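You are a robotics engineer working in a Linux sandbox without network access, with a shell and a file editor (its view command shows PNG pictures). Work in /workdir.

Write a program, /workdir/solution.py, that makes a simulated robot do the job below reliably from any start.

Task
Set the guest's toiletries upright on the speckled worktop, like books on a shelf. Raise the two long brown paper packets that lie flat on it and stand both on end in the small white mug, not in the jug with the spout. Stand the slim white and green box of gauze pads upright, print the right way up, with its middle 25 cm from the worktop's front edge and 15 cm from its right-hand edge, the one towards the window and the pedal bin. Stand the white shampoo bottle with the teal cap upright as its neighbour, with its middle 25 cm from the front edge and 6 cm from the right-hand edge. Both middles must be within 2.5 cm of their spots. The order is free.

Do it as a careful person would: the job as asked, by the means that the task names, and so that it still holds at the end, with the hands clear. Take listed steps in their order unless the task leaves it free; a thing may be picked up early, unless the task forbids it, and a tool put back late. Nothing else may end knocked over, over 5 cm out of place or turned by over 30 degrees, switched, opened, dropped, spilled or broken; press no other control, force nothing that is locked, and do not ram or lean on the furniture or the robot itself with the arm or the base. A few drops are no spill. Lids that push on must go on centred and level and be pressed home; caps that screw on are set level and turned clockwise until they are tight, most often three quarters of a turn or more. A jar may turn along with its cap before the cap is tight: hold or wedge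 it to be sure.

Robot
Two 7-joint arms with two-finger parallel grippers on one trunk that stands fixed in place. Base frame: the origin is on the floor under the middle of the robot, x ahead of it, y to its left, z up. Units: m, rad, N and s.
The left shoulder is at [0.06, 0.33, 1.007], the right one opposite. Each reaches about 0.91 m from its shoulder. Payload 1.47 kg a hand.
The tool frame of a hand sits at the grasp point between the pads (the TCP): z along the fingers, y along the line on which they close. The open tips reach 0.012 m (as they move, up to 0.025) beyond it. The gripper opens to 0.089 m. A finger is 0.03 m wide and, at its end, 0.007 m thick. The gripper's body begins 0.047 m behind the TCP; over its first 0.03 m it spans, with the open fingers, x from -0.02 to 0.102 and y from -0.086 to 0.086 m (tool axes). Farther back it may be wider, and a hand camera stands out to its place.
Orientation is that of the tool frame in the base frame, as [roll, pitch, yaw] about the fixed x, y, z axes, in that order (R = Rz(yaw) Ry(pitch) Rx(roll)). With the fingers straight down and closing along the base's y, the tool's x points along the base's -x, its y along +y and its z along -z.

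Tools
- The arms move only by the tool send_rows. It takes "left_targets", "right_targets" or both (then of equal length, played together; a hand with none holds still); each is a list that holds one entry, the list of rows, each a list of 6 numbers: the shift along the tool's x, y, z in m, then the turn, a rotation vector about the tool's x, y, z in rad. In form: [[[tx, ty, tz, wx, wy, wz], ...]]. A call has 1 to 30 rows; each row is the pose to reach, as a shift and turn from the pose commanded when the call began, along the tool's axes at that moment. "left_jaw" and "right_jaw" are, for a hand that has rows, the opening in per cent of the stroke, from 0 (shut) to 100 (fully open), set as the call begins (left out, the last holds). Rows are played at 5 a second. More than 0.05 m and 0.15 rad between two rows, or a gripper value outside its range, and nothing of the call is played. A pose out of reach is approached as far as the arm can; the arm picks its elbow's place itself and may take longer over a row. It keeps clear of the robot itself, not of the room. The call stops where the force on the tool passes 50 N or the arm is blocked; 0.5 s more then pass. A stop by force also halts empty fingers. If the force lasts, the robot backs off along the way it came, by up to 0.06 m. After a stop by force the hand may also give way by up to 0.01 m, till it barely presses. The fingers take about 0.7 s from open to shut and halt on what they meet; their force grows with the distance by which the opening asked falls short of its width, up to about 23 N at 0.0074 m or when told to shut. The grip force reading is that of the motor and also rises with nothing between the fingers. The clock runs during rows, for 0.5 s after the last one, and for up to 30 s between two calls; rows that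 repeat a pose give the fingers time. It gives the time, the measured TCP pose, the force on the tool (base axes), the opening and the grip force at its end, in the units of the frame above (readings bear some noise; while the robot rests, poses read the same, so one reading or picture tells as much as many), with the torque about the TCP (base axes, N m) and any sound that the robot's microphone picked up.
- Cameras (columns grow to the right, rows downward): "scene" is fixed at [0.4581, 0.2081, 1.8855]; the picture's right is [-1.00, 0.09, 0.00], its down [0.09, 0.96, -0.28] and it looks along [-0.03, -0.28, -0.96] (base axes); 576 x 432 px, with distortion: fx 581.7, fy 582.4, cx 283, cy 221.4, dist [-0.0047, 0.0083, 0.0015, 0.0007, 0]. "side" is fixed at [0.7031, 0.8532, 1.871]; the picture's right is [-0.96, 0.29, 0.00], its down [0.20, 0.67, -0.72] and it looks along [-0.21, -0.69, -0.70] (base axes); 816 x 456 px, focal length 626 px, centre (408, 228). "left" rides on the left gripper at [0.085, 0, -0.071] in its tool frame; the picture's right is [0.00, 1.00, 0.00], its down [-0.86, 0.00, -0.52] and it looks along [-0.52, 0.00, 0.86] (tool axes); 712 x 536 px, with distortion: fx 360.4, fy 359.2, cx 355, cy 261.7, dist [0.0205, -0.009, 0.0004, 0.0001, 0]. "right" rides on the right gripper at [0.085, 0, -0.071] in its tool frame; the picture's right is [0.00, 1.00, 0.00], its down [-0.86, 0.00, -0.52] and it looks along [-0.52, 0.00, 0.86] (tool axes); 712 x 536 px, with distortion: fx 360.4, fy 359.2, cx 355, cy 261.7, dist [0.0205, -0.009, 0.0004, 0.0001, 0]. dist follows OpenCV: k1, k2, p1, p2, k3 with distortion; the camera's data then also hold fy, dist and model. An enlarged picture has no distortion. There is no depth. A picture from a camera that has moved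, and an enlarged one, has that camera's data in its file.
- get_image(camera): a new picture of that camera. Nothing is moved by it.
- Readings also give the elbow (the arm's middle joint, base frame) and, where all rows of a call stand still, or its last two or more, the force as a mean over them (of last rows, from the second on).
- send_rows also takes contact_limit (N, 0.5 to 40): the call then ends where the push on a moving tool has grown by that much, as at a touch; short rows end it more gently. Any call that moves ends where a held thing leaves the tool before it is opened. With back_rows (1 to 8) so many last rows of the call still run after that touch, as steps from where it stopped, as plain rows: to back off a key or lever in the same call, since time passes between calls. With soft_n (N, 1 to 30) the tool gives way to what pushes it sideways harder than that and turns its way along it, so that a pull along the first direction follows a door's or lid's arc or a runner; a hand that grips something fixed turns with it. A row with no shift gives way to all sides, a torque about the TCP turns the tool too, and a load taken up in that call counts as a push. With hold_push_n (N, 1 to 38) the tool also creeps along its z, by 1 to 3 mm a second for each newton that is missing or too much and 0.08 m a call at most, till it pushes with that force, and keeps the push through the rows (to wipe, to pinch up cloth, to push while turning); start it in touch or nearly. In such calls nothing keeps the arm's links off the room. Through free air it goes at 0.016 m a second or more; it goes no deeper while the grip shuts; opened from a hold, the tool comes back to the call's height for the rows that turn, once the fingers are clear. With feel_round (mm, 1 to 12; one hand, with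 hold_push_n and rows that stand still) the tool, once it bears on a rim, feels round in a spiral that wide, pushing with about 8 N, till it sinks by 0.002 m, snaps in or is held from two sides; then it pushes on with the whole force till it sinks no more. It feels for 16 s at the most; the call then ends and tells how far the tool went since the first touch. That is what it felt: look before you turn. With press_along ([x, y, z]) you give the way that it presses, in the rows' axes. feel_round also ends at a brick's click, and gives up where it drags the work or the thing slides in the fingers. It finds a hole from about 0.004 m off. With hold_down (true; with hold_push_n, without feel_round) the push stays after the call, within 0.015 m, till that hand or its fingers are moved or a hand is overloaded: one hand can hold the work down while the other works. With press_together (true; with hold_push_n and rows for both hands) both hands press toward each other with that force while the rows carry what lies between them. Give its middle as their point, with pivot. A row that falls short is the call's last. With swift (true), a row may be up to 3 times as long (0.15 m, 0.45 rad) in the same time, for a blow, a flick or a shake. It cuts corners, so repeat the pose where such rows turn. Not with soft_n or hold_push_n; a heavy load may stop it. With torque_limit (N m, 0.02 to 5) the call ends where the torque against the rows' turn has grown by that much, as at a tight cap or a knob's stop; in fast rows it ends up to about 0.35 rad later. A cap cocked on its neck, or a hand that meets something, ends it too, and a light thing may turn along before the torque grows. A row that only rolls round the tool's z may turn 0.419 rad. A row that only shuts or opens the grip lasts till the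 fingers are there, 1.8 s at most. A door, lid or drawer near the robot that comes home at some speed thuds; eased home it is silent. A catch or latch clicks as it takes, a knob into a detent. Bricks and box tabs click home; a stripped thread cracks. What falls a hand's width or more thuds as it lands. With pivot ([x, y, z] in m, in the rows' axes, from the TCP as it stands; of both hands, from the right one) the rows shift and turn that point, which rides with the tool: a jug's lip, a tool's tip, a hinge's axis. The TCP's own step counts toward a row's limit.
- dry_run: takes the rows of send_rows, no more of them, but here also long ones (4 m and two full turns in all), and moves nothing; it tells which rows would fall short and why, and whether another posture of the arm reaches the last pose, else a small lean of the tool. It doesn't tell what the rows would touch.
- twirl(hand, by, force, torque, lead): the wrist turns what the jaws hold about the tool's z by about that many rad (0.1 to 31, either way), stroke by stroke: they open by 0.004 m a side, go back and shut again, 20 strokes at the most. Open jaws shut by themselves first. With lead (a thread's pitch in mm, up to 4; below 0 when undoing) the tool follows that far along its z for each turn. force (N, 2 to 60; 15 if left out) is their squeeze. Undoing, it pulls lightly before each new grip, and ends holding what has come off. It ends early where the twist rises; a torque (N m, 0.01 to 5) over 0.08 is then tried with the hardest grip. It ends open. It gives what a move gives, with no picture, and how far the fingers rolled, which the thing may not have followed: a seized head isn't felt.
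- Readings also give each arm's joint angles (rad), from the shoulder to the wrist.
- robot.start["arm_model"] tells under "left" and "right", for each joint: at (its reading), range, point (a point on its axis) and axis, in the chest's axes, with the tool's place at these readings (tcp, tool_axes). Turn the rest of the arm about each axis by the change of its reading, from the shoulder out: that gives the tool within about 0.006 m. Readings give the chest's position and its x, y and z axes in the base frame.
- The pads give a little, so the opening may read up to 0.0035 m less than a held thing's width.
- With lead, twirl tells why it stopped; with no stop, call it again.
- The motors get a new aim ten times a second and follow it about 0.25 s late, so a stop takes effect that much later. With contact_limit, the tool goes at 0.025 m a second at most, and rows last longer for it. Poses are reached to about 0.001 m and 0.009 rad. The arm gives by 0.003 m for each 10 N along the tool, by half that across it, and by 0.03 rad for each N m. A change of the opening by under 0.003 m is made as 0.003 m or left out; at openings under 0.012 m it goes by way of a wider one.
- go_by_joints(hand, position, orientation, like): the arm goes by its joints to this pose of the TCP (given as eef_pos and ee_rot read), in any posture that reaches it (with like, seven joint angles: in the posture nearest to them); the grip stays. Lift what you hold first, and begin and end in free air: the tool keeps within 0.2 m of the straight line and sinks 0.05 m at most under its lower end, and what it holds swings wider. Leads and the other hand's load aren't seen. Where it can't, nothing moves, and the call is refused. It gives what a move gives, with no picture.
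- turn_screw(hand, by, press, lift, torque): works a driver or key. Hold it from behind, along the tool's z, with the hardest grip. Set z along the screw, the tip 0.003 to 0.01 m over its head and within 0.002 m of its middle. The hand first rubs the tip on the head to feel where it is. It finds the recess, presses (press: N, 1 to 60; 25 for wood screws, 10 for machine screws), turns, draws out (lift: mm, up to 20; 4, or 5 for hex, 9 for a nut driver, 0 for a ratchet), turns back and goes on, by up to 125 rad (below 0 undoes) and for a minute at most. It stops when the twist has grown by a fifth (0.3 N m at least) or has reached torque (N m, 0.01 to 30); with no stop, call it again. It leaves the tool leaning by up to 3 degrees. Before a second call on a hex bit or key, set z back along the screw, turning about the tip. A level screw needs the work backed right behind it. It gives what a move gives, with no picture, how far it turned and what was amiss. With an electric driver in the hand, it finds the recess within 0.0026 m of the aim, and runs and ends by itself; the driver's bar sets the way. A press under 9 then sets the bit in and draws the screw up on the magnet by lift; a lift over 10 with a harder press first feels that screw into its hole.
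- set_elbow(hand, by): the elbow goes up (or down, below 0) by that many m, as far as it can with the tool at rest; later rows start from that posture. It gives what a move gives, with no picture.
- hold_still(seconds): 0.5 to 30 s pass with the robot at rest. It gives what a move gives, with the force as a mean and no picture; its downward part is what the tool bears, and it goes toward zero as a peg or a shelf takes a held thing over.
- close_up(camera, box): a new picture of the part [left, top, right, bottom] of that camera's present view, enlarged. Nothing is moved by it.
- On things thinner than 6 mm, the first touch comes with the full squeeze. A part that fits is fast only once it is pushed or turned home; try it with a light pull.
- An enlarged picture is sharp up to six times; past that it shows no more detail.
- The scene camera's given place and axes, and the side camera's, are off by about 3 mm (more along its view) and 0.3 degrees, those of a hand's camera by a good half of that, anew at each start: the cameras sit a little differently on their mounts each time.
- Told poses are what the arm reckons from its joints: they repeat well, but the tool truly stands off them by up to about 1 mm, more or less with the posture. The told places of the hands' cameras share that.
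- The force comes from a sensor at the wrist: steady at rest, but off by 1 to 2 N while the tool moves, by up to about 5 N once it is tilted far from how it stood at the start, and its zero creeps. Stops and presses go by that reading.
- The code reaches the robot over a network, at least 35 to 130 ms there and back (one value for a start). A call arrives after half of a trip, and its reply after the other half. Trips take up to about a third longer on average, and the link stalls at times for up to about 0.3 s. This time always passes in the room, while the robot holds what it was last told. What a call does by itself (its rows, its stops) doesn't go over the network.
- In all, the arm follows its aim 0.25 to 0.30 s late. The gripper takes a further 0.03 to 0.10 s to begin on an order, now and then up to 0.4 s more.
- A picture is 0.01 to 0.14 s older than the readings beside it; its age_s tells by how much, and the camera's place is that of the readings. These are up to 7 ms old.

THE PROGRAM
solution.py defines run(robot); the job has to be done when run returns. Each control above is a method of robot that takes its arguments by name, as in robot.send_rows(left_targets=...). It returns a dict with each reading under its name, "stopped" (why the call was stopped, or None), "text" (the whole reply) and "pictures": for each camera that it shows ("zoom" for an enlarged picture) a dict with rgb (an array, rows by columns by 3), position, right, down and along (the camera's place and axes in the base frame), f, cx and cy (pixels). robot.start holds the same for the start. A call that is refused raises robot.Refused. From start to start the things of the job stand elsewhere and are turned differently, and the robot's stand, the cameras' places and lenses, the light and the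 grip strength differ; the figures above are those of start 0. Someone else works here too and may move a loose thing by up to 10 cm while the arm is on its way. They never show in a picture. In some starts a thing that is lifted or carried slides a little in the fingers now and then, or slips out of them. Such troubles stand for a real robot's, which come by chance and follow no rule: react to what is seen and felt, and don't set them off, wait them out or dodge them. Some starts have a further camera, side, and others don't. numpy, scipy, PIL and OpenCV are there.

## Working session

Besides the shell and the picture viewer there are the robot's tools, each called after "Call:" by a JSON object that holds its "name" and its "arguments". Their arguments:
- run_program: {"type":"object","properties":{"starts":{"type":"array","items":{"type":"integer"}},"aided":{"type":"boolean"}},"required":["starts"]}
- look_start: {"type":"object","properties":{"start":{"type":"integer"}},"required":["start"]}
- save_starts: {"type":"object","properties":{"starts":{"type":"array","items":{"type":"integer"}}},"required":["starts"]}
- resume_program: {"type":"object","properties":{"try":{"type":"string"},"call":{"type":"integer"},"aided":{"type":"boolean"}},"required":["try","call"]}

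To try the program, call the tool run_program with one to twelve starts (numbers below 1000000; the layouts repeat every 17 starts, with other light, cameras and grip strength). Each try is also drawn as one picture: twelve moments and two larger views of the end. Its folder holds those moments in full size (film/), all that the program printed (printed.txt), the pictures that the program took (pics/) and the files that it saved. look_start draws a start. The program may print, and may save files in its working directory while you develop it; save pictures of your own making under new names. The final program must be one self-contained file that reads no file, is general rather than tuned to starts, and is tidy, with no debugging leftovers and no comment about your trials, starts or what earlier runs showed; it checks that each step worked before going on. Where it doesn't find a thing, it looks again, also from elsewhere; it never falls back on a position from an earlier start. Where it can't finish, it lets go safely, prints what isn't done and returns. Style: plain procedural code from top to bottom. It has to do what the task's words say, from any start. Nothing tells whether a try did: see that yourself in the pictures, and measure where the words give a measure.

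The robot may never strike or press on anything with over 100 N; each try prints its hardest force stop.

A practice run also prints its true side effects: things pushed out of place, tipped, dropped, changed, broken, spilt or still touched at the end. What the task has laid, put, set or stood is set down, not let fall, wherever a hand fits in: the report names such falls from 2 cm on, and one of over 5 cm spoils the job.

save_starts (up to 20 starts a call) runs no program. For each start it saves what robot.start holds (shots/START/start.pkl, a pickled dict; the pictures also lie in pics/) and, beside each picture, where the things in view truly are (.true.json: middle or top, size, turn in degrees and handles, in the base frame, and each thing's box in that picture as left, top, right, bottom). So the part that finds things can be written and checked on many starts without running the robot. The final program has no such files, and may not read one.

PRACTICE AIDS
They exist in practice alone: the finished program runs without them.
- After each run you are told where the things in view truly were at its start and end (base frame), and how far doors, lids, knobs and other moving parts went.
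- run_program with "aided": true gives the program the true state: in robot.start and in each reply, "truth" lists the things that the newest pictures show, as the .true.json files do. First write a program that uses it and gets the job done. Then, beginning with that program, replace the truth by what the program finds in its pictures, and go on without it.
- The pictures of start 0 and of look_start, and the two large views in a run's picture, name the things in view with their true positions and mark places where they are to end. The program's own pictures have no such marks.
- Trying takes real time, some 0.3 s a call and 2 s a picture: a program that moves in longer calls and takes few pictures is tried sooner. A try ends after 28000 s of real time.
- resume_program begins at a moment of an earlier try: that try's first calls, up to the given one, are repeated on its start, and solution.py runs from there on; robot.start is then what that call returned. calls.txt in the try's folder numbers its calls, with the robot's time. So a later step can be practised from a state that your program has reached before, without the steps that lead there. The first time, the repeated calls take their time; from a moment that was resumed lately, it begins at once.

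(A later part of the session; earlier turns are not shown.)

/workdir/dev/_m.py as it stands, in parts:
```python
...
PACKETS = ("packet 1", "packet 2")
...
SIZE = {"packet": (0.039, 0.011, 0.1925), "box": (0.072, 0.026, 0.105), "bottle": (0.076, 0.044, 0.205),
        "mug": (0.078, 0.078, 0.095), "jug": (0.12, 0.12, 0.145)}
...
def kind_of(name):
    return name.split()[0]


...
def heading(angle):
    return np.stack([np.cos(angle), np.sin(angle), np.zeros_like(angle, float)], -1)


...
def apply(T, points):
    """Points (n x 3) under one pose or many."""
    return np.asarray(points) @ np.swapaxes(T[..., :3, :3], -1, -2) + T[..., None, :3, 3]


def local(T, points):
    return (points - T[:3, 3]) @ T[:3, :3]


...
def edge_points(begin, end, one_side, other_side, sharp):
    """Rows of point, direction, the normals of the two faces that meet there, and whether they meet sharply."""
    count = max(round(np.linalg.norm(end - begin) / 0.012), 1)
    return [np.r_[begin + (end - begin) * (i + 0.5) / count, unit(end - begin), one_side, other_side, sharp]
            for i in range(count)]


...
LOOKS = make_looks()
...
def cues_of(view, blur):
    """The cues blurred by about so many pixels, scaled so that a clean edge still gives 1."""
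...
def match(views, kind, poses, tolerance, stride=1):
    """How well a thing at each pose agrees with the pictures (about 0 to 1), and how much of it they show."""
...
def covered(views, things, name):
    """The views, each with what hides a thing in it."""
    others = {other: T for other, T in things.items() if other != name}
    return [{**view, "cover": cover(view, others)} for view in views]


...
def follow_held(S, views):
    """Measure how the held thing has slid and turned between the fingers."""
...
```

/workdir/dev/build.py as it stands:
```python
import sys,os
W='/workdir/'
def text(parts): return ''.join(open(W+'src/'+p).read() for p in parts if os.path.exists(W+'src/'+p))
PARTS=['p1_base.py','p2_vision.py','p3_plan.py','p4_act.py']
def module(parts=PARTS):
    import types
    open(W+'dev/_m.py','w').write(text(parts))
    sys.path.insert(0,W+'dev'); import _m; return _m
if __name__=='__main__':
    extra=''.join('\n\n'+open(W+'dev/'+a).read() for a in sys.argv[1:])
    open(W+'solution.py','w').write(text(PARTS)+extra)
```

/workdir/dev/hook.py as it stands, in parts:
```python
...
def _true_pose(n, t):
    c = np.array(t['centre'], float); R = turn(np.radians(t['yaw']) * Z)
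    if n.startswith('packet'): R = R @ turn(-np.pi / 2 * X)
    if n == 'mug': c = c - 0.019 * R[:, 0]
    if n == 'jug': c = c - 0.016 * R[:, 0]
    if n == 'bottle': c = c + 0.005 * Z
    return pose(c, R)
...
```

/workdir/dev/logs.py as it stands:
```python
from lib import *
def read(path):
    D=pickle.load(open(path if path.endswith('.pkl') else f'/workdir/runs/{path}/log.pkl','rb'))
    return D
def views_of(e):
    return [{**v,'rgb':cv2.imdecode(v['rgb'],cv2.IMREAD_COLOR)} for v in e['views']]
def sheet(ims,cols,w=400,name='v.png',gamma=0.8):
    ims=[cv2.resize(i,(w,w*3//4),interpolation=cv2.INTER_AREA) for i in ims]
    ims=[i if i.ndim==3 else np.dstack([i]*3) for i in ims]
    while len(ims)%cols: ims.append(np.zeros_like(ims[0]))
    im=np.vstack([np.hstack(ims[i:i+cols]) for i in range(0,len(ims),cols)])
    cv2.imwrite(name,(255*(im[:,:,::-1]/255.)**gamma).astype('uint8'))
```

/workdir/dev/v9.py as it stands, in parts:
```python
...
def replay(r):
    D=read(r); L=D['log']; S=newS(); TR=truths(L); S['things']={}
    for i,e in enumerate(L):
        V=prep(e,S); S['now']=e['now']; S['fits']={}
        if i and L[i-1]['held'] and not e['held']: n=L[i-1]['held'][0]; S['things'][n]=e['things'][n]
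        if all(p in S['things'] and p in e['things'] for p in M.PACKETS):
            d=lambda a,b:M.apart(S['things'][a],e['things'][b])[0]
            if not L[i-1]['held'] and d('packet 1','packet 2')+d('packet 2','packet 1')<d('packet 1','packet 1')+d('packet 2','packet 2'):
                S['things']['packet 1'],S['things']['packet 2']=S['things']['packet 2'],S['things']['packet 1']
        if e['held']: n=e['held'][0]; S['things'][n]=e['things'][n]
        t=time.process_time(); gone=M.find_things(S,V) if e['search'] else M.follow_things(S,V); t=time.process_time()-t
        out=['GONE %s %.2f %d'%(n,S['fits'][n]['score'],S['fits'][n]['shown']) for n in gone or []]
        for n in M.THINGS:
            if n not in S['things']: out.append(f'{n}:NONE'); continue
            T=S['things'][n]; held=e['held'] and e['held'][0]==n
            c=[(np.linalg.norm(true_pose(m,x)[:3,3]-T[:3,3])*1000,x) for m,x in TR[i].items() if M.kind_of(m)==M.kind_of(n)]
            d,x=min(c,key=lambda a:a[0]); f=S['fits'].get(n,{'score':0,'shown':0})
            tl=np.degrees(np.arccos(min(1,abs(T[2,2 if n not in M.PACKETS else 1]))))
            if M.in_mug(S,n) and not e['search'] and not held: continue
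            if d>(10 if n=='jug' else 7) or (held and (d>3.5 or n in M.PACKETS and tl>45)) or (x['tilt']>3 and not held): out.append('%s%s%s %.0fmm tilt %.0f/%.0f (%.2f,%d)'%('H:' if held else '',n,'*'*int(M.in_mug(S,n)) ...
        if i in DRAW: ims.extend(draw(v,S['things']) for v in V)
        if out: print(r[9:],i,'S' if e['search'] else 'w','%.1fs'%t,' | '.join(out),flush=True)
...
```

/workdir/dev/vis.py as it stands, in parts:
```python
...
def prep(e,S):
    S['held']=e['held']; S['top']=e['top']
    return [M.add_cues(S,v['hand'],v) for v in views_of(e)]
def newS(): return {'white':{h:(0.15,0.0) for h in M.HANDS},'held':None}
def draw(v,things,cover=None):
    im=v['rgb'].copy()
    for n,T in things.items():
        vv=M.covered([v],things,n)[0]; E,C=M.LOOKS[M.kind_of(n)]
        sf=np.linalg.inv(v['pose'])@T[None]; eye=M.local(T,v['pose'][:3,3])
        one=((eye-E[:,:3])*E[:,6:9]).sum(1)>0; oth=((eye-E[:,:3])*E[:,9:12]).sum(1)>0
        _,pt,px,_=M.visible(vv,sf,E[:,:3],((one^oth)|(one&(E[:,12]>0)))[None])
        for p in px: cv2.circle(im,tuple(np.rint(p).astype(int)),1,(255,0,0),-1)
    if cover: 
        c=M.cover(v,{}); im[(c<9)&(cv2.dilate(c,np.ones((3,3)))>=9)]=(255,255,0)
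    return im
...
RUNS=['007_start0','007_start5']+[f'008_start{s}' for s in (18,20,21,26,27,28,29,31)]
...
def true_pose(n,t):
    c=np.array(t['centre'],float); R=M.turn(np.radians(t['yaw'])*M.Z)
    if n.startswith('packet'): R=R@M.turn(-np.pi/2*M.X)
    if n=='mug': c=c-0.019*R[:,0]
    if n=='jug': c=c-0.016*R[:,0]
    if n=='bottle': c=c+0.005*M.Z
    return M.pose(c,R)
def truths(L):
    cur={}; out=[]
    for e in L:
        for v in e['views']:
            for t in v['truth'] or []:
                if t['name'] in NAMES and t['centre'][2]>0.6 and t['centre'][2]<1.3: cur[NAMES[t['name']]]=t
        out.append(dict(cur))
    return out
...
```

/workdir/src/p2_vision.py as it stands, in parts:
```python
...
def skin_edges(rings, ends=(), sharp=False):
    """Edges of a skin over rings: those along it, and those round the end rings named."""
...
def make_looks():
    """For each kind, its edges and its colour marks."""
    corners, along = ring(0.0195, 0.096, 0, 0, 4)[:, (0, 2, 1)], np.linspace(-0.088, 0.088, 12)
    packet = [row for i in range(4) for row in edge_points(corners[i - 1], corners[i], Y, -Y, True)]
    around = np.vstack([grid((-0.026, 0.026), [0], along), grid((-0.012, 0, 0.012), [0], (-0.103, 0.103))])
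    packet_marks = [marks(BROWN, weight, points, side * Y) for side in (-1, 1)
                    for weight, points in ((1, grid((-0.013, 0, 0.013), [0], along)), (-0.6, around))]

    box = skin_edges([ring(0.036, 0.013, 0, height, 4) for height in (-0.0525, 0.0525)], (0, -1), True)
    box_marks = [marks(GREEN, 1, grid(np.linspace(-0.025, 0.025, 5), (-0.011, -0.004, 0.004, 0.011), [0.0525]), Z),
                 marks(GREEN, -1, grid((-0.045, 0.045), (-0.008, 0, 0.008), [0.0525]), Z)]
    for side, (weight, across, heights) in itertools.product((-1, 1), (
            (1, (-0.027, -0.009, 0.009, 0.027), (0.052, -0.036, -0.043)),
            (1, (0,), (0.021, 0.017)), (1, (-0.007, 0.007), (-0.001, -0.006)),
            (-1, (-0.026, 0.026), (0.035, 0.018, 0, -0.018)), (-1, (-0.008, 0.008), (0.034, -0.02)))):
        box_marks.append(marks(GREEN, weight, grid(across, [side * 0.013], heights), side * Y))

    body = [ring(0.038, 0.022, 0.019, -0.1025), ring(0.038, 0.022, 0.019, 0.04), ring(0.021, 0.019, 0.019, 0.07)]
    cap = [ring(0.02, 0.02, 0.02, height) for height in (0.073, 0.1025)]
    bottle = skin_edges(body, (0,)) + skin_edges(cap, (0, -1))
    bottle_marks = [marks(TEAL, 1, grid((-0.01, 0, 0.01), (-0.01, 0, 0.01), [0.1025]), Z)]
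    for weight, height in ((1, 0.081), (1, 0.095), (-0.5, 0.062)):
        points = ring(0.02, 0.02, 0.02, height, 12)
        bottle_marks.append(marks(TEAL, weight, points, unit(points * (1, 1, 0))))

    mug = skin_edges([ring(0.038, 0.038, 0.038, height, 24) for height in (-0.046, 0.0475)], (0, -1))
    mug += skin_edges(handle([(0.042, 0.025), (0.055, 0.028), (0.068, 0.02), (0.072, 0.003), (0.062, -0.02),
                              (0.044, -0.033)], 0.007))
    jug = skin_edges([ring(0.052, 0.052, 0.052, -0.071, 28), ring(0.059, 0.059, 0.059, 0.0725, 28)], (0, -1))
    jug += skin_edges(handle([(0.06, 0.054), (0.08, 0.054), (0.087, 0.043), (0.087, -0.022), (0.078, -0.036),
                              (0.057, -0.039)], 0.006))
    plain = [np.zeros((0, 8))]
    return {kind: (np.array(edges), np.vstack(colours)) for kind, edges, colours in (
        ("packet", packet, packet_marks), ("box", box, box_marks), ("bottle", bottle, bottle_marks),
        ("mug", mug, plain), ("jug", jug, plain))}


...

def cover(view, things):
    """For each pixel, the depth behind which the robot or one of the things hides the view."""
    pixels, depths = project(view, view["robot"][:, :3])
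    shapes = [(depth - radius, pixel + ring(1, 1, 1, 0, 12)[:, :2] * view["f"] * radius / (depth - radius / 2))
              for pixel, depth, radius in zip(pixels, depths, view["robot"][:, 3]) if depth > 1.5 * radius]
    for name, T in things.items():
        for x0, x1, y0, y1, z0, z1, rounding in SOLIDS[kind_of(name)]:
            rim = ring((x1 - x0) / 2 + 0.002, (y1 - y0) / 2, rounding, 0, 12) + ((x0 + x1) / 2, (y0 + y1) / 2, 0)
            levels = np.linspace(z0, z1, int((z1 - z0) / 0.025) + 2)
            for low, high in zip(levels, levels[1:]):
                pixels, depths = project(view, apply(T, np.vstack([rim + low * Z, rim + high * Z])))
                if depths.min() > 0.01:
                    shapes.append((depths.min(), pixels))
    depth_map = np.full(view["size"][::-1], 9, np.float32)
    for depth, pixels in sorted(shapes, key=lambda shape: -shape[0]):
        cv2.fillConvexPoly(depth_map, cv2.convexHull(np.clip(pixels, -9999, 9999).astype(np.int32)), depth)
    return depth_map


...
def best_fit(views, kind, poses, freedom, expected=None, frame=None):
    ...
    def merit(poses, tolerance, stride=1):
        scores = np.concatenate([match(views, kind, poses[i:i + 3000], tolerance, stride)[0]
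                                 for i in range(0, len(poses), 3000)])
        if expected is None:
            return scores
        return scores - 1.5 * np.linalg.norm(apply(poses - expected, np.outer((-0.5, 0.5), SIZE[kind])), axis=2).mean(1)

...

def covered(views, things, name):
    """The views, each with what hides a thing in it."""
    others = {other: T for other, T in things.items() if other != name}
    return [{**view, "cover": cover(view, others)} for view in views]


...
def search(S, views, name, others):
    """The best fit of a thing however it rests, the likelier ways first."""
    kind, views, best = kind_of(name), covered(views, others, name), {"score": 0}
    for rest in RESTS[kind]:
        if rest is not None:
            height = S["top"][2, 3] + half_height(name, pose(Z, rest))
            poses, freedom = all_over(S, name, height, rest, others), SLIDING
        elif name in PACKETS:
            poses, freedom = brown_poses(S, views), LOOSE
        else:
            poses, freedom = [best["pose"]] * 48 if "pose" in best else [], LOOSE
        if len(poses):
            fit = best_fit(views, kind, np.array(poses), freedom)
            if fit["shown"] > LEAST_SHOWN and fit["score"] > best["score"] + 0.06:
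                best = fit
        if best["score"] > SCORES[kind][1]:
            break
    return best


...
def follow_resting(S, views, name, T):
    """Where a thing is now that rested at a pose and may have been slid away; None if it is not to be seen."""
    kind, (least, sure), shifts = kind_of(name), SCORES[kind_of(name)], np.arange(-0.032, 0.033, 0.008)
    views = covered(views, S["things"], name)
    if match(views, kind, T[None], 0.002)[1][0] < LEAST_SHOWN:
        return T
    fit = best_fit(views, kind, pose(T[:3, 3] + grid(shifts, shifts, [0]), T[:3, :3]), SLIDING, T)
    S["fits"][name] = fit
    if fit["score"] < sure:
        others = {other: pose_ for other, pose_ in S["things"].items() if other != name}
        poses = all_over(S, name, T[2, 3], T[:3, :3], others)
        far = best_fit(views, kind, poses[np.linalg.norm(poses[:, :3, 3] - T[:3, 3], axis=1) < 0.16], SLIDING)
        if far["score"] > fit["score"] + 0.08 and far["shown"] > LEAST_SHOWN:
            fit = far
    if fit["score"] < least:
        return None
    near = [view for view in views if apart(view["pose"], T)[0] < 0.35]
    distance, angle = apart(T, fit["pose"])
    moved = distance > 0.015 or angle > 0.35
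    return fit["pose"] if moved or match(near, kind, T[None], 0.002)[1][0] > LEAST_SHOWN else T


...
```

```bash
cd /workdir/dev; export OMP_NUM_THREADS=1 OPENBLAS_NUM_THREADS=1; cat > v10.py <<'E'
from vis import *
import os
DRAW=eval(os.environ.get('DRAW','[]')); ims=[]; KIND=sys.argv[1]
for r in [x for x in RUNS if len(sys.argv)<3 or x[9:] in sys.argv[2:]]:
    L=read(r)['log']; S=newS(); TR=truths(L)
    for i,e in enumerate(L):
        if i==0: prep(e,S)
        if not e['held'] or M.kind_of(e['held'][0])!=KIND or (r[9:]=='27' and 17<i<25): continue
        V=prep(e,S); S['now']=e['now']; S['fits']={}; n=e['held'][0]; S['things']=dict(e['things']); P=e['things'][n]
        S['things']['mug']=true_pose('mug',TR[i]['mug'])
        M.follow_held(S,V); T=S['things'][n]; x=TR[i][n]; c=true_pose(n,x)[:3,3]; up=1 if KIND=='packet' else 2
        tl=lambda A:np.degrees(np.arccos(min(1,abs(A[2,up])))); tt=min(x['tilt'],180-x['tilt'])
        s0=M.match(M.covered(V,S['things'],n),KIND,P[None],0.002)[0][0]
        print(r[9:],i,'prior',np.round(-1000*M.local(P,c)),'%.0f'%(tl(P)-tt),'%.2f'%s0,'| fit',np.round(-1000*M.local(T,c)),'%.0f'%(tl(T)-tt),'%.2f %d'%(S['fits'][n]['score'],S['fits'][n]['shown']),'tilt %.0f'%tt)
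        if (int(r[9:]),i) in DRAW: ims.extend(draw(v,S['things']) for v in V)
if ims: sheet(ims,4 if len(ims)>4 else 2,470 if len(ims)>4 else 700,gamma=0.8)
E
python v10.py packet > o0.txt & DRAW="[(18,4),(20,10),(26,10),(28,11)]" python v10.py bottle > o1.txt; wait; cat o0.txt o1.txt
```

```text
0 16 prior [ 0. -0.  0.] 0 0.67 | fit [1. 6. 3.] 0 0.76 64 tilt 0
0 17 prior [1. 0. 1.] -1 0.65 | fit [2. 1. 6.] -4 0.72 43 tilt 85
0 22 prior [-0.  0.  0.] 0 0.77 | fit [ 1.  2. -2.] 0 0.79 59 tilt 0
0 23 prior [1. 1. 1.] -0 0.60 | fit [2. 3. 3.] -4 0.72 42 tilt 83
5 16 prior [-0.  1.  0.] 0 0.64 | fit [-3.  4. -2.] 0 0.78 59 tilt 0
5 17 prior [ 2. -1. -1.] 0 0.64 | fit [-2. -1.  3.] 1 0.74 52 tilt 84
5 22 prior [-0.  0.  0.] 0 0.62 | fit [-4.  5. -2.] 2 0.79 56 tilt 0
5 23 prior [ 2. -1. -2.] 0 0.62 | fit [-1. -1.  4.] 1 0.74 49 tilt 83
18 10 prior [  1. -10.  -0.] -7 0.61 | fit [ 1.  5. -0.] -1 0.79 42 tilt 7
18 11 prior [  0. -10.   0.] -5 0.44 | fit [1. 3. 0.] 1 0.73 46 tilt 89
18 22 prior [ 0. -1.  0.] 0 0.77 | fit [-0. -1. -0.] 0 0.78 53 tilt 0
18 23 prior [ 0. -0.  3.] -0 0.69 | fit [-1.  1.  3.] -1 0.73 57 tilt 84
20 16 prior [-1.  0.  0.] 1 0.70 | fit [-1.  2. -2.] 1 0.75 56 tilt 0
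20 17 prior [ 1. -1. -0.] -0 0.53 | fit [1. 4. 2.] 1 0.68 63 tilt 84
20 22 prior [-1.  1.  0.] 0 0.66 | fit [ 2. 11. 10.] 2 0.75 60 tilt 0
20 23 prior [-1.  1. -0.] -0 0.68 | fit [-0. -3.  3.] -0 0.73 46 tilt 84
21 10 prior [-0.  1.  0.] 1 0.74 | fit [-0.  3.  1.] 0 0.78 62 tilt 0
21 11 prior [ 1.  1. -1.] 0 0.76 | fit [2. 1. 0.] -0 0.78 56 tilt 84
21 22 prior [-0.  1.  0.] 0 0.75 | fit [-0.  4.  1.] 2 0.80 56 tilt 0
21 23 prior [1. 1. 1.] -0 0.71 | fit [0. 2. 1.] -0 0.74 52 tilt 84
26 16 prior [-0.  1. -1.] 0 0.71 | fit [-1.  1. -2.] 3 0.77 59 tilt 0
26 17 prior [-1. -0. -3.] 0 0.59 | fit [-2.  5.  6.] 0 0.72 60 tilt 84
26 26 prior [-1.  1.  0.] 0 0.74 | fit [-0.  3. -2.] 0 0.78 58 tilt 0
26 27 prior [-1. -1. -2.] -0 0.63 | fit [-1.  5. -1.] 0 0.74 55 tilt 84
27 10 prior [-0.  0.  0.] 0 0.75 | fit [0. 3. 1.] 0 0.78 63 tilt 0
27 11 prior [0. 1. 2.] 0 0.69 | fit [ 0. -2. -0.] 1 0.76 40 tilt 84
27 29 prior [-0. -0.  0.] 0 0.75 | fit [-1.  1. -1.] 2 0.77 54 tilt 0
27 30 prior [-1. -1.  2.] 2 0.70 | fit [-2.  2.  1.] 1 0.76 57 tilt 82
28 16 prior [-0.  0.  0.] 0 0.66 | fit [-2. -1. -1.] 0 0.75 51 tilt 0
28 17 prior [1. 0. 1.] -0 0.68 | fit [0. 2. 1.] -0 0.71 61 tilt 84
29 16 prior [-0. -0. -1.] 0 0.66 | fit [-0. -3. -1.] 1 0.72 56 tilt 0
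29 17 prior [-1. -0. -1.] -0 0.63 | fit [-4. -4.  9.] 0 0.76 48 tilt 84
29 22 prior [-0.  1. -0.] 0 0.76 | fit [ 0.  4. -2.] 1 0.79 65 tilt 0
29 23 prior [ 1. -0. -0.] -0 0.69 | fit [ 1. 22. -0.] -9 0.75 32 tilt 84
31 17 prior [-0. -0. -0.] 0 0.60 | fit [ 1.  0. -3.] 2 0.70 58 tilt 0
31 18 prior [-1. -0.  0.] -0 0.62 | fit [ 1. 10.  0.] -8 0.73 41 tilt 84
31 23 prior [ 1. -0.  0.] 0 0.68 | fit [ 2.  4. -3.] 1 0.77 49 tilt 0
31 24 prior [-0.  0.  0.] 0 0.63 | fit [-0. 10.  4.] 4 0.73 41 tilt 84
0 10 prior [ 0. -0. -0.] 0 0.47 | fit [ 3.  2. -4.] 2 0.60 57 tilt 0
0 11 prior [-0. -1. -0.] -1 0.43 | fit [-5. -2.  1.] -0 0.65 30 tilt 1
5 10 prior [ 0. -0. -1.] 0 0.61 | fit [ 3.  1. -1.] 2 0.69 84 tilt 0
5 11 prior [ 0.  0. -1.] -1 0.51 | fit [-2.  3. -2.] 0 0.68 57 tilt 1
18 4 prior [-0.  0. -1.] 0 0.55 | fit [-9.  0. 12.] 1 0.68 48 tilt 0
18 5 prior [-0.  0. -0.] 0 0.57 | fit [-1. -0.  3.] 1 0.66 33 tilt 0
20 10 prior [ 1. -1.  0.] 0 0.46 | fit [-13.   1.   8.] 3 0.59 57 tilt 0
20 11 prior [ 0.  0. -1.] 0 0.36 | fit [-5. -0.  2.] 2 0.65 27 tilt 0
21 4 prior [-1. -0. -1.] 0 0.60 | fit [-10.  -1.   8.] 4 0.66 57 tilt 0
21 5 prior [ 0.  1. -1.] -1 0.59 | fit [-0.  3. -0.] -0 0.65 30 tilt 1
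26 10 prior [ 0. -1. -0.] 0 0.42 | fit [-15.  -1.  10.] 4 0.60 57 tilt 0
26 11 prior [ 2. -0. -1.] 0 0.35 | fit [-6. -0.  1.] 1 0.63 27 tilt 0
27 16 prior [ 1.  1. -0.] 0 0.50 | fit [-10.   0.  12.] 3 0.65 51 tilt 0
27 17 prior [ 4. -1. 31.] -2 0.24 | fit [1. 0. 3.] -1 0.64 69 tilt 2
27 35 prior [ 2.  0. -1.] 1 0.43 | fit [ 0. -0.  5.] 1 0.64 57 tilt 0
27 36 prior [ 1.  0. -1.] 0 0.42 | fit [-0.  0.  6.] 1 0.60 21 tilt 0
28 10 prior [-1.  1.  0.] 0 0.07 | fit [-1.  1.  0.] 0 0.16 0 tilt 0
28 11 prior [-2. -1. -1.] 0 0.35 | fit [ 1. -3.  6.] 1 0.61 21 tilt 0
29 10 prior [-1. -1.  0.] 0 0.61 | fit [ 5.  0. -2.] 3 0.70 84 tilt 0
29 11 prior [ 1. -0. -1.] 0 0.54 | fit [ 1.  2. -4.] 0 0.64 57 tilt 0
31 10 prior [-1.  0. -0.] 0 0.50 | fit [-0.  0.  7.] 2 0.58 54 tilt 0
31 11 prior [-1.  1.  0.] -0 0.48 | fit [-0.  2.  6.] -0 0.63 21 tilt 1
31 12 prior [-1.  0.  0.] 0 0.48 | fit [-1.  2.  5.] 1 0.63 27 tilt 0
```

View /workdir/dev/v.png

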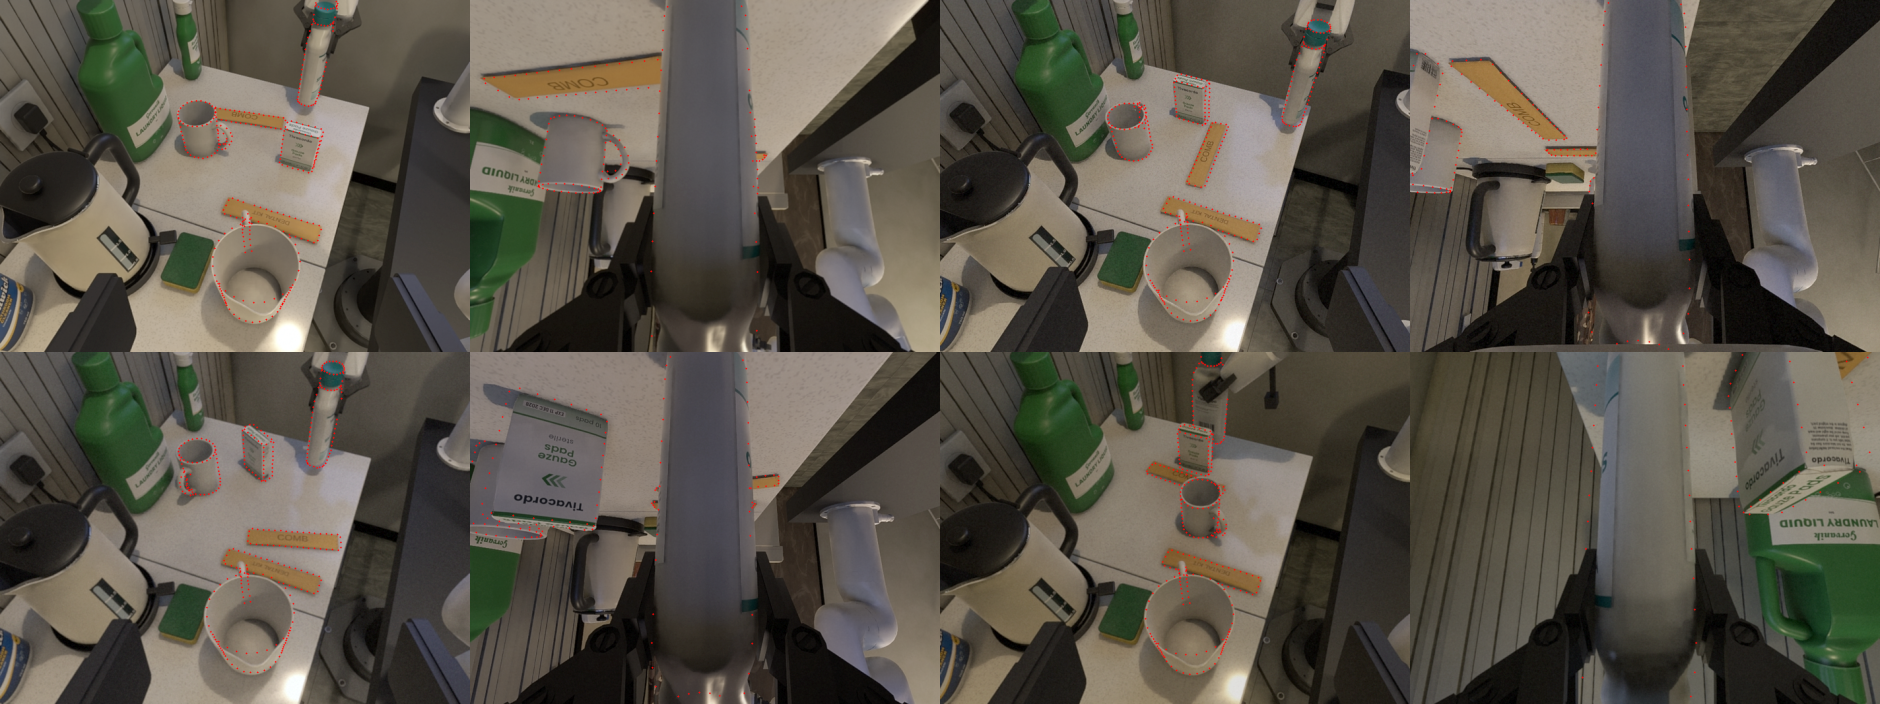

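```bash
cd /workdir/dev; export OMP_NUM_THREADS=1 OPENBLAS_NUM_THREADS=1; cat > v11.py <<'E'
from vis import *
ring,skin,handle,Z,Y=M.ring,M.skin_edges,M.handle,M.Z,M.Y
def oval(a,b,s,t,h,n=20):
    w=M.heading((np.arange(n)+.5)*2*np.pi/n); return w*(a-s,b-t,0)+np.sign(w)*(s,t,0)+h*Z
def bottle(p):
    body=[oval(p['a'],p['b'],p['s'],p['t'],p['z0']),oval(p['a'],p['b'],p['s'],p['t'],p['z1']),oval(p['a2'],p['b2'],0,0,p['z2'])]
    return skin(body,(0,))+skin([oval(p['r'],p['r'],0,0,h) for h in (p['z3'],p['z4'])],(0,-1))
def packet(p):
    c=ring(p['w'],p['l'],0,0,4)[:,(0,2,1)]; return [row for i in range(4) for row in M.edge_points(c[i-1],c[i],Y,-Y,True)]
def box(p): return skin([ring(p['a'],p['b'],0,h,4) for h in (p['z0'],p['z1'])],(0,-1),True)
def mug(p): return skin([ring(p[k],p[k],p[k],p[h],24)+p['dx']*M.X for k,h in (('r0','z0'),('r1','z1'))],(0,-1))+skin(handle([(0.042+p['hx'],0.025),(0.055+p['hx'],0.028),(0.068+p['hx'],0.02),(0.072+p['hx'],0.003),(0.062+p['hx'],-0.02),(0.044+p['hx'],-0.033)],0.007))
def jug(p): return skin([ring(p[k],p[k],p[k],p[h],28)+p['dx']*M.X for k,h in (('r0','z0'),('r1','z1'))],(0,-1))+skin(handle([(0.06+p['hx'],0.054),(0.08+p['hx'],0.054),(0.087+p['hx'],0.043),(0.087+p['hx'],-0.022),(0.078+p['hx'],-0.036),(0.057+p['hx'],-0.039)],0.006))
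P={'bottle':dict(a=.038,b=.022,s=.019,t=.003,z0=-.1025,z1=.04,a2=.021,b2=.019,z2=.07,r=.02,z3=.073,z4=.1025),'packet':dict(w=.0195,l=.096),'box':dict(a=.036,b=.013,z0=-.0525,z1=.0525),
   'mug':dict(r0=.038,r1=.038,z0=-.046,z1=.0475,dx=0,hx=0),'jug':dict(r0=.052,r1=.059,z0=-.071,z1=.0725,dx=0,hx=0)}
kinds=sys.argv[1:]; data={k:[] for k in kinds}
for r in RUNS:
    L=read(r)['log']; S=newS(); TR=truths(L)
    for i,e in enumerate(L[:18]):
        if e['search'] and i: continue
        V=None; TT={n:true_pose(n,t) for n,t in TR[i].items() if t['tilt']<2}
        for n,T in TT.items():
            k=M.kind_of(n)
            if k not in kinds: continue
            near=[j for j,v in enumerate(e['views']) if i==0 or np.linalg.norm(v['pose'][:3,3]-T[:3,3])<0.28]
            if not near or (k in ('packet','mug','jug') and i%3): continue
            V=V or prep(e,S)
            for v in M.covered([V[j] for j in near],TT,n):
                blur=0.002*v['f']/max(np.linalg.norm(v['pose'][:3,3]-T[:3,3]),.15); c=M.cues_of(v,blur)[...,:2].astype('float16'); lv=list(v['blurred'])
                if M.match([v],k,T[None],0.002)[1][0]>8: data[k].append(({**{a:v[a] for a in ('pose','f','centre','size')},'cover':v['cover'].astype('float16'),'blurred':{l:c for l in range(9)}},T))
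for k in kinds:
    p=dict(P[k]); f=globals()[k]
    def sc(p):
        M.LOOKS[k]=(np.array(f(p)),np.zeros((0,8))); return np.mean([M.match([v],k,T[None],0.002)[0][0] for v,T in data[k]])
    best=s0=sc(p)
    for st in (.002,.002,.001,.001,.0005,.0005):
        for a in p:
            for d in (st,-st):
                while 1:
                    q={**p,a:p[a]+d}; 
                    if a in 'st' and q[a]<0: break
                    s=sc(q)
                    if s>best+2e-4: best,p=s,q
                    else: break
    print(k,len(data[k]),'%.3f -> %.3f'%(s0,best),{a:round(b,4) for a,b in p.items()},flush=True)
E
(python v11.py bottle box > o0.txt 2>&1 & python v11.py packet mug jug > o1.txt 2>&1; wait); cat o0.txt o1.txt
```

```text
bottle 66 0.540 -> 0.598 {'a': 0.038, 'b': 0.019, 's': 0.0185, 't': 0.002, 'z0': -0.1045, 'z1': 0.036, 'a2': 0.021, 'b2': 0.019, 'z2': 0.07, 'r': 0.019, 'z3': 0.075, 'z4': 0.102}
box 101 0.409 -> 0.475 {'a': 0.034, 'b': 0.0115, 'z0': -0.0515, 'z1': 0.0515}
packet 108 0.623 -> 0.624 {'w': 0.019, 'l': 0.0965}
mug 42 0.500 -> 0.514 {'r0': 0.039, 'r1': 0.0375, 'z0': -0.049, 'z1': 0.0455, 'dx': 0, 'hx': -0.0005}
jug 43 0.436 -> 0.494 {'r0': 0.05, 'r1': 0.058, 'z0': -0.073, 'z1': 0.072, 'dx': -0.0045, 'hx': 0}
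```

```bash
cd /workdir/dev; export OMP_NUM_THREADS=1 OPENBLAS_NUM_THREADS=1; grep -h " take" ../runs/008_start*/notes.txt | sort | awk '{print $3,$4}' | tr '\n' ';'; echo; sed -e "s/dict(a=.038,b=.022,s=.019,t=.003,z0=-.1025,z1=.04/dict(a=.038,b=.021,s=.006,t=.003,z0=-.1035,z1=.036/" v11.py > v11b.py; sed -e "s/dict(a=.038,b=.022,s=.019,t=.003,z0=-.1025,z1=.04/dict(a=.036,b=.020,s=.012,t=.0,z0=-.1035,z1=.030/" v11.py > v11c.py; (python v11b.py bottle > o0.txt 2>&1 & python v11c.py bottle > o1.txt 2>&1; wait); cat o0.txt o1.txt
```

```text
0.0649 0.0;0.0255 10.6;0.0255 11.6;0.0256 10.2;0.0256 10.6;0.0256 10.8;0.0256 11.3;0.0256 11.3;0.0257 15.8;0.038 12.0;0.038 12.7;0.038 15.6;0.038 16.8;0.0384 10.8;0.0384 10.9;0.0384 11.3;0.0384 11.4;0.0384 11.4;0.0384 12.0;0.0384 12.3;0.0384 13.0;0.0384 13.2;0.0384 13.5;0.0384 13.6;0.0431 20.4;0.0431 21.0;0.0431 27.2;0.0432 27.8;0.0432 27.8;0.0432 28.3;0.0433 27.7;0.0433 28.3;0.0435 22.0;
bottle 66 0.579 -> 0.599 {'a': 0.038, 'b': 0.021, 's': 0.004, 't': 0.0055, 'z0': -0.1055, 'z1': 0.036, 'a2': 0.021, 'b2': 0.019, 'z2': 0.062, 'r': 0.019, 'z3': 0.075, 'z4': 0.102}
bottle 66 0.574 -> 0.599 {'a': 0.038, 'b': 0.02, 's': 0.0115, 't': 0.004, 'z0': -0.1035, 'z1': 0.03, 'a2': 0.025, 'b2': 0.019, 'z2': 0.064, 'r': 0.019, 'z3': 0.075, 'z4': 0.102}
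```

```bash
cd /workdir/dev; export OMP_NUM_THREADS=1 OPENBLAS_NUM_THREADS=1; python - <<'E'
p='/workdir/src/p2_vision.py'; s=open(p).read()
s=s.replace("ring(0.036, 0.013, 0, height, 4) for height in (-0.0525, 0.0525)","ring(0.0345, 0.012, 0, height, 4) for height in (-0.0515, 0.0515)")
s=s.replace("body = [ring(0.038, 0.022, 0.019, -0.1025), ring(0.038, 0.022, 0.019, 0.04), ring(0.021, 0.019, 0.019, 0.07)]\n    cap = [ring(0.02, 0.02, 0.02, height) for height in (0.073, 0.1025)]\n    bottle = skin_edges(body, (0,))",
"body = [ring(0.021, 0.021, 0.017, height) * (1.8, 1, 1) for height in (-0.1035, 0.034)]\n    cap = [ring(0.019, 0.019, 0.019, height) for height in (0.075, 0.102)]\n    bottle = skin_edges(body + [ring(0.022, 0.019, 0.019, 0.064)], (0,))")
s=s.replace("for height in (-0.046, 0.0475)]","for height in (-0.048, 0.046)]")
s=s.replace("ring(0.052, 0.052, 0.052, -0.071, 28), ring(0.059, 0.059, 0.059, 0.0725, 28)","ring(0.05, 0.05, 0.05, -0.073, 28), ring(0.058, 0.058, 0.058, 0.072, 28)")
s=s.replace("""[(0.06, 0.054), (0.08, 0.054), (0.087, 0.043), (0.087, -0.022), (0.078, -0.036),
                              (0.057, -0.039)]""","""[(0.062, 0.054), (0.084, 0.054), (0.091, 0.043), (0.091, -0.022), (0.082, -0.036),
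                              (0.058, -0.039)]""")
s=s.replace("ring(0.0195, 0.096, 0, 0, 4)","ring(0.019, 0.0965, 0, 0, 4)")
s=s.replace('''def cover(view, things):
    """For each pixel, the depth behind which the robot or one of the things hides the view."""''','''def cover(view, things, blank):
    """For each pixel, the depth behind which the robot or a thing hides the view. Things in blank hide it all."""''')
s=s.replace("shapes.append((depths.min(), pixels))","shapes.append((0 if name in blank else depths.min(), pixels))")
s=s.replace('''def covered(views, things, name):''','''def covered(views, things, name, blank=()):''').replace("cover(view, others)}","cover(view, others, blank)}")
s=s.replace("kind, views, best = kind_of(name), covered(views, others, name), {\"score\": 0}","kind, views, best = kind_of(name), covered(views, others, name, PACKETS), {\"score\": 0}")
s=s.replace('''    views = covered(views, S["things"], name)
    if match''','''    views = covered(views, S["things"], name, PACKETS if name in PACKETS else ())
    if match''')
s=s.replace('''        return scores - 1.5 * np.linalg.norm(apply(poses - expected, np.outer((-0.5, 0.5), SIZE[kind])), axis=2).mean(1)''','''        return scores - 4 * np.linalg.norm(apply(poses - expected, np.outer((-0.5, 0.5), SIZE[kind])), axis=2).mean(1)''')
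open(p,'w').write(s)
E
sed -i 's/c=c-0.016\*R/c=c-0.0205*R/; s/M.cover(v,{})/M.cover(v,{},())/' vis.py; sed -i 's/c = c - 0.016 \* R/c = c - 0.0205 * R/' hook.py
python v10.py packet > o0.txt & (python v10.py bottle; python v10.py box) > o1.txt; wait; cut -d'|' -f2 o0.txt | paste - - ; cut -d'|' -f2 o1.txt | paste - -
```

```text
 fit [1. 5. 3.] 1 0.77 62 tilt 0	 fit [2. 0. 2.] -2 0.73 41 tilt 85
 fit [ 1.  1. -1.] 0 0.80 58 tilt 0	 fit [3. 2. 3.] -3 0.74 41 tilt 83
 fit [-3.  3. -2.] 1 0.80 60 tilt 0	 fit [-1. -0. -2.] 0 0.74 55 tilt 84
 fit [-3.  4. -4.] 1 0.79 58 tilt 0	 fit [-0. -0. -2.] 1 0.73 52 tilt 83
 fit [ 1.  3. -0.] -0 0.80 42 tilt 7	 fit [1. 2. 0.] -0 0.75 46 tilt 89
 fit [-0. -0. -0.] 0 0.81 53 tilt 0	 fit [-1.  0.  4.] -0 0.73 58 tilt 84
 fit [-1.  1. -3.] 1 0.77 56 tilt 0	 fit [ 1.  2. -1.] 0 0.70 62 tilt 84
 fit [2. 8. 7.] 0 0.75 60 tilt 0	 fit [ 0. -2.  2.] 1 0.74 47 tilt 84
 fit [0. 3. 1.] 0 0.80 61 tilt 0	 fit [ 2.  1. -0.] -0 0.79 56 tilt 84
 fit [-0.  3. -0.] 2 0.81 56 tilt 0	 fit [0. 2. 1.] -1 0.74 51 tilt 84
 fit [-0.  1. -1.] 2 0.78 58 tilt 0	 fit [-2.  5.  5.] -0 0.72 60 tilt 84
 fit [-1.  4. -2.] 0 0.80 58 tilt 0	 fit [-1.  6. -1.] -0 0.74 55 tilt 84
 fit [0. 1. 4.] 1 0.79 60 tilt 0	 fit [ 1. -1.  1.] 0 0.78 41 tilt 84
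 fit [-1. -1.  1.] 1 0.79 54 tilt 0	 fit [-1.  3.  5.] 0 0.77 60 tilt 82
 fit [-1. -3. -2.] 1 0.79 51 tilt 0	 fit [-0.  1.  2.] -1 0.72 59 tilt 84
 fit [-1. -1.  0.] 1 0.76 57 tilt 0	 fit [-3. -3.  7.] -0 0.75 50 tilt 84
 fit [ 0.  3. -1.] 1 0.80 65 tilt 0	 fit [ 1.  0. -0.] 0 0.72 48 tilt 84
 fit [ 1. -2.  1.] 1 0.73 58 tilt 0	 fit [ 1.  6. -0.] -6 0.74 41 tilt 84
 fit [ 2.  3. -3.] 0 0.78 49 tilt 0	 fit [-0. -0.  8.] 1 0.72 40 tilt 84
 fit [-1.  2. -0.] 2 0.63 51 tilt 0	 fit [-4. -3. -1.] -0 0.65 30 tilt 1
 fit [2. 1. 0.] 1 0.75 84 tilt 0	 fit [-1.  2. -0.] 0 0.71 54 tilt 1
 fit [0. 1. 2.] 1 0.72 57 tilt 0	 fit [-1. -1.  3.] 0 0.67 33 tilt 0
 fit [-2.  1.  2.] 2 0.65 57 tilt 0	 fit [-5. -1.  0.] 1 0.65 27 tilt 0
 fit [-1. -0.  1.] 0 0.71 57 tilt 0	 fit [ 0.  1. -1.] -0 0.65 30 tilt 1
 fit [-8.  2.  4.] 2 0.65 57 tilt 0	 fit [-4. -4.  3.] 1 0.65 27 tilt 0
 fit [ 4. -0.  2.] 1 0.71 51 tilt 0	 fit [ 0. -1.  3.] -1 0.66 69 tilt 2
 fit [-0.  1.  3.] 0 0.72 57 tilt 0	 fit [0. 0. 3.] 1 0.62 24 tilt 0
 fit [-1.  1.  0.] 0 0.14 0 tilt 0	 fit [ 0. -2.  5.] 1 0.63 24 tilt 0
 fit [ 3.  0. -1.] 1 0.74 82 tilt 0	 fit [ 0.  1. -2.] 1 0.69 57 tilt 0
 fit [2. 1. 4.] 3 0.70 57 tilt 0	 fit [-1.  2.  3.] -0 0.65 24 tilt 1
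 fit [-1.  2.  3.] 0 0.65 27 tilt 0	 fit [ 4. -0. -5.] 1 0.56 58 tilt 0
 fit [ 5.  1. -5.] 1 0.54 56 tilt 0	 fit [ 1. -2. -1.] 1 0.66 48 tilt 0
 fit [ 2. -2. -1.] 0 0.65 53 tilt 0	 fit [ 1. -0. -0.] 2 0.65 45 tilt 0
 fit [ 1. -0.  2.] 0 0.66 49 tilt 1	 fit [2. 1. 1.] 1 0.62 41 tilt 0
 fit [4. 1. 1.] -1 0.60 48 tilt 1	 fit [-1.  0. -2.] 1 0.66 46 tilt 0
 fit [-0.  0. -0.] 1 0.59 45 tilt 0	 fit [-1.  1. -3.] -0 0.55 27 tilt 1
 fit [-2.  1. -4.] -0 0.60 37 tilt 1	 fit [ 1. -1.  2.] 1 0.65 44 tilt 0
 fit [-0. -1.  3.] 1 0.63 49 tilt 0	 fit [-1. -1.  4.] 1 0.48 59 tilt 0
 fit [0. 1. 4.] 0 0.54 48 tilt 0	 fit [-1. -1.  0.] 0 0.63 44 tilt 0
 fit [-2. -1. -2.] 1 0.65 51 tilt 0	 fit [ 1. -2.  2.] 1 0.67 51 tilt 0
 fit [ 1. -0.  3.] 1 0.65 57 tilt 0	
```

```bash
cd /workdir/dev; export OMP_NUM_THREADS=1 OPENBLAS_NUM_THREADS=1; sed -i 's/(held and (d>3.5 or n in M.PACKETS and tl>45))/(held and d>7)/' v9.py; python v9.py 0 5 18 20 21 > o0.txt & python v9.py 26 27 28 29 31 > o1.txt; wait; cat o0.txt o1.txt
```

```text
0 1 w 0.7s box 8mm tilt 0/0 (0.45,65)
0 18 S 6.8s packet 1* 25mm tilt 77/76 (0.00,0)
0 24 S 6.9s packet 1* 6mm tilt 63/63 (0.00,0) | packet 2* 6mm tilt 63/63 (0.00,0)
5 18 S 6.5s packet 1* 4mm tilt 60/57 (0.00,0)
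5 24 S 6.7s packet 1* 3mm tilt 67/66 (0.00,0) | packet 2* 3mm tilt 67/66 (0.00,0)
18 3 w 0.5s packet 1 8mm tilt 0/0 (0.76,51)
18 4 w 0.6s packet 1 8mm tilt 0/0 (0.75,51)
18 5 w 0.6s packet 1 8mm tilt 0/0 (0.78,38)
18 12 S 6.7s packet 1 3mm tilt 83/97 (0.00,0)
18 13 w 0.6s packet 1 3mm tilt 83/97 (0.62,21)
18 14 w 0.6s packet 1 3mm tilt 83/97 (0.63,20)
18 15 w 0.6s packet 1 3mm tilt 83/97 (0.62,22)
18 16 w 0.7s packet 1 3mm tilt 83/97 (0.62,21)
18 17 w 0.5s packet 1 3mm tilt 83/97 (0.70,30)
18 18 S 6.7s packet 1 3mm tilt 83/97 (0.00,0)
18 19 w 0.6s packet 1 3mm tilt 83/97 (0.60,22)
18 20 w 0.6s packet 1 3mm tilt 83/97 (0.60,22)
18 21 w 0.6s packet 1 3mm tilt 83/97 (0.60,22)
18 22 w 0.7s packet 1 3mm tilt 83/97 (0.60,22)
18 23 w 0.6s packet 1 3mm tilt 83/97 (0.65,29)
18 24 S 6.8s packet 1 24mm tilt 83/97 (0.00,0) | packet 2* 4mm tilt 80/101 (0.00,0)
20 18 S 6.5s packet 2 78mm tilt 86/83 (0.00,0)
20 19 w 0.6s packet 2 78mm tilt 86/83 (0.58,20)
20 20 w 0.5s packet 2 78mm tilt 86/83 (0.00,0)
20 21 w 0.5s packet 2 78mm tilt 86/83 (0.00,0)
20 22 w 0.5s H:packet 1 11mm tilt 0/0 (0.75,60) | packet 2 78mm tilt 86/83 (0.00,0)
20 23 w 0.8s packet 2 76mm tilt 86/96 (0.46,17)
20 24 S 7.0s packet 1* 9mm tilt 80/99 (0.00,0) | packet 2* 33mm tilt 85/83 (0.00,0)
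21 12 S 6.5s packet 1* 15mm tilt 69/61 (0.00,0)
21 18 S 6.7s packet 1* 12mm tilt 64/61 (0.00,0)
21 24 S 7.0s packet 1* 9mm tilt 66/64 (0.00,0) | packet 2* 5mm tilt 83/97 (0.00,0)
26 10 w 0.7s H:bottle 9mm tilt 2/0 (0.65,57)
26 18 S 6.7s packet 1* 13mm tilt 81/81 (0.00,0)
26 22 S 4.9s packet 1 75mm tilt 83/81 (0.00,0)
26 23 w 0.4s packet 1 75mm tilt 83/81 (0.00,0)
26 24 w 0.4s packet 1 75mm tilt 83/81 (0.00,0)
26 25 w 0.6s packet 1 75mm tilt 83/81 (0.00,0)
26 26 w 0.5s packet 1 75mm tilt 83/81 (0.00,0)
26 27 w 0.7s packet 1 75mm tilt 83/81 (0.00,0)
26 28 S 7.2s packet 1* 6mm tilt 80/81 (0.00,0) | packet 2* 11mm tilt 83/98 (0.00,0)
27 12 S 6.4s packet 1* 13mm tilt 61/57 (0.00,0)
27 25 S 6.5s packet 1* 22mm tilt 64/57 (0.00,0)
27 31 S 6.6s packet 1* 15mm tilt 64/59 (0.00,0) | packet 2* 2mm tilt 88/91 (0.00,0)
27 37 S 6.7s packet 1 93mm tilt 67/59 (0.00,0) | packet 2* 3mm tilt 89/91 (0.00,0)
28 18 S 6.6s packet 2* 4mm tilt 82/81 (0.00,0)
28 19 S 6.4s packet 2* 4mm tilt 82/81 (0.00,0)
28 20 S 13.0s packet 2* 4mm tilt 82/81 (0.00,0)
28 21 S 6.5s packet 2* 4mm tilt 82/81 (0.00,0)
28 22 S 13.2s packet 2* 6mm tilt 83/81 (0.00,0)
29 17 w 0.5s H:packet 2 8mm tilt 84/84 (0.75,50)
29 18 S 6.3s packet 2 92mm tilt 65/60 (0.00,0)
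29 19 w 0.4s packet 2 92mm tilt 65/60 (0.00,0)
29 20 w 0.4s packet 2 92mm tilt 65/60 (0.00,0)
29 21 w 0.4s packet 2 92mm tilt 65/60 (0.00,0)
29 22 w 0.5s packet 2 92mm tilt 65/60 (0.00,0)
29 23 w 0.5s packet 2 92mm tilt 65/60 (0.00,0)
29 24 S 7.1s packet 1* 5mm tilt 89/92 (0.00,0) | packet 2 30mm tilt 69/61 (0.00,0)
31 16 w 0.6s packet 2 8mm tilt 0/0 (0.79,59)
31 19 S 6.2s packet 2* 46mm tilt 81/84 (0.00,0)
31 24 w 0.5s H:packet 1 8mm tilt 85/96 (0.72,40)
31 25 S 6.9s packet 1* 14mm tilt 68/116 (0.00,0) | packet 2* 18mm tilt 67/119 (0.00,0)
```

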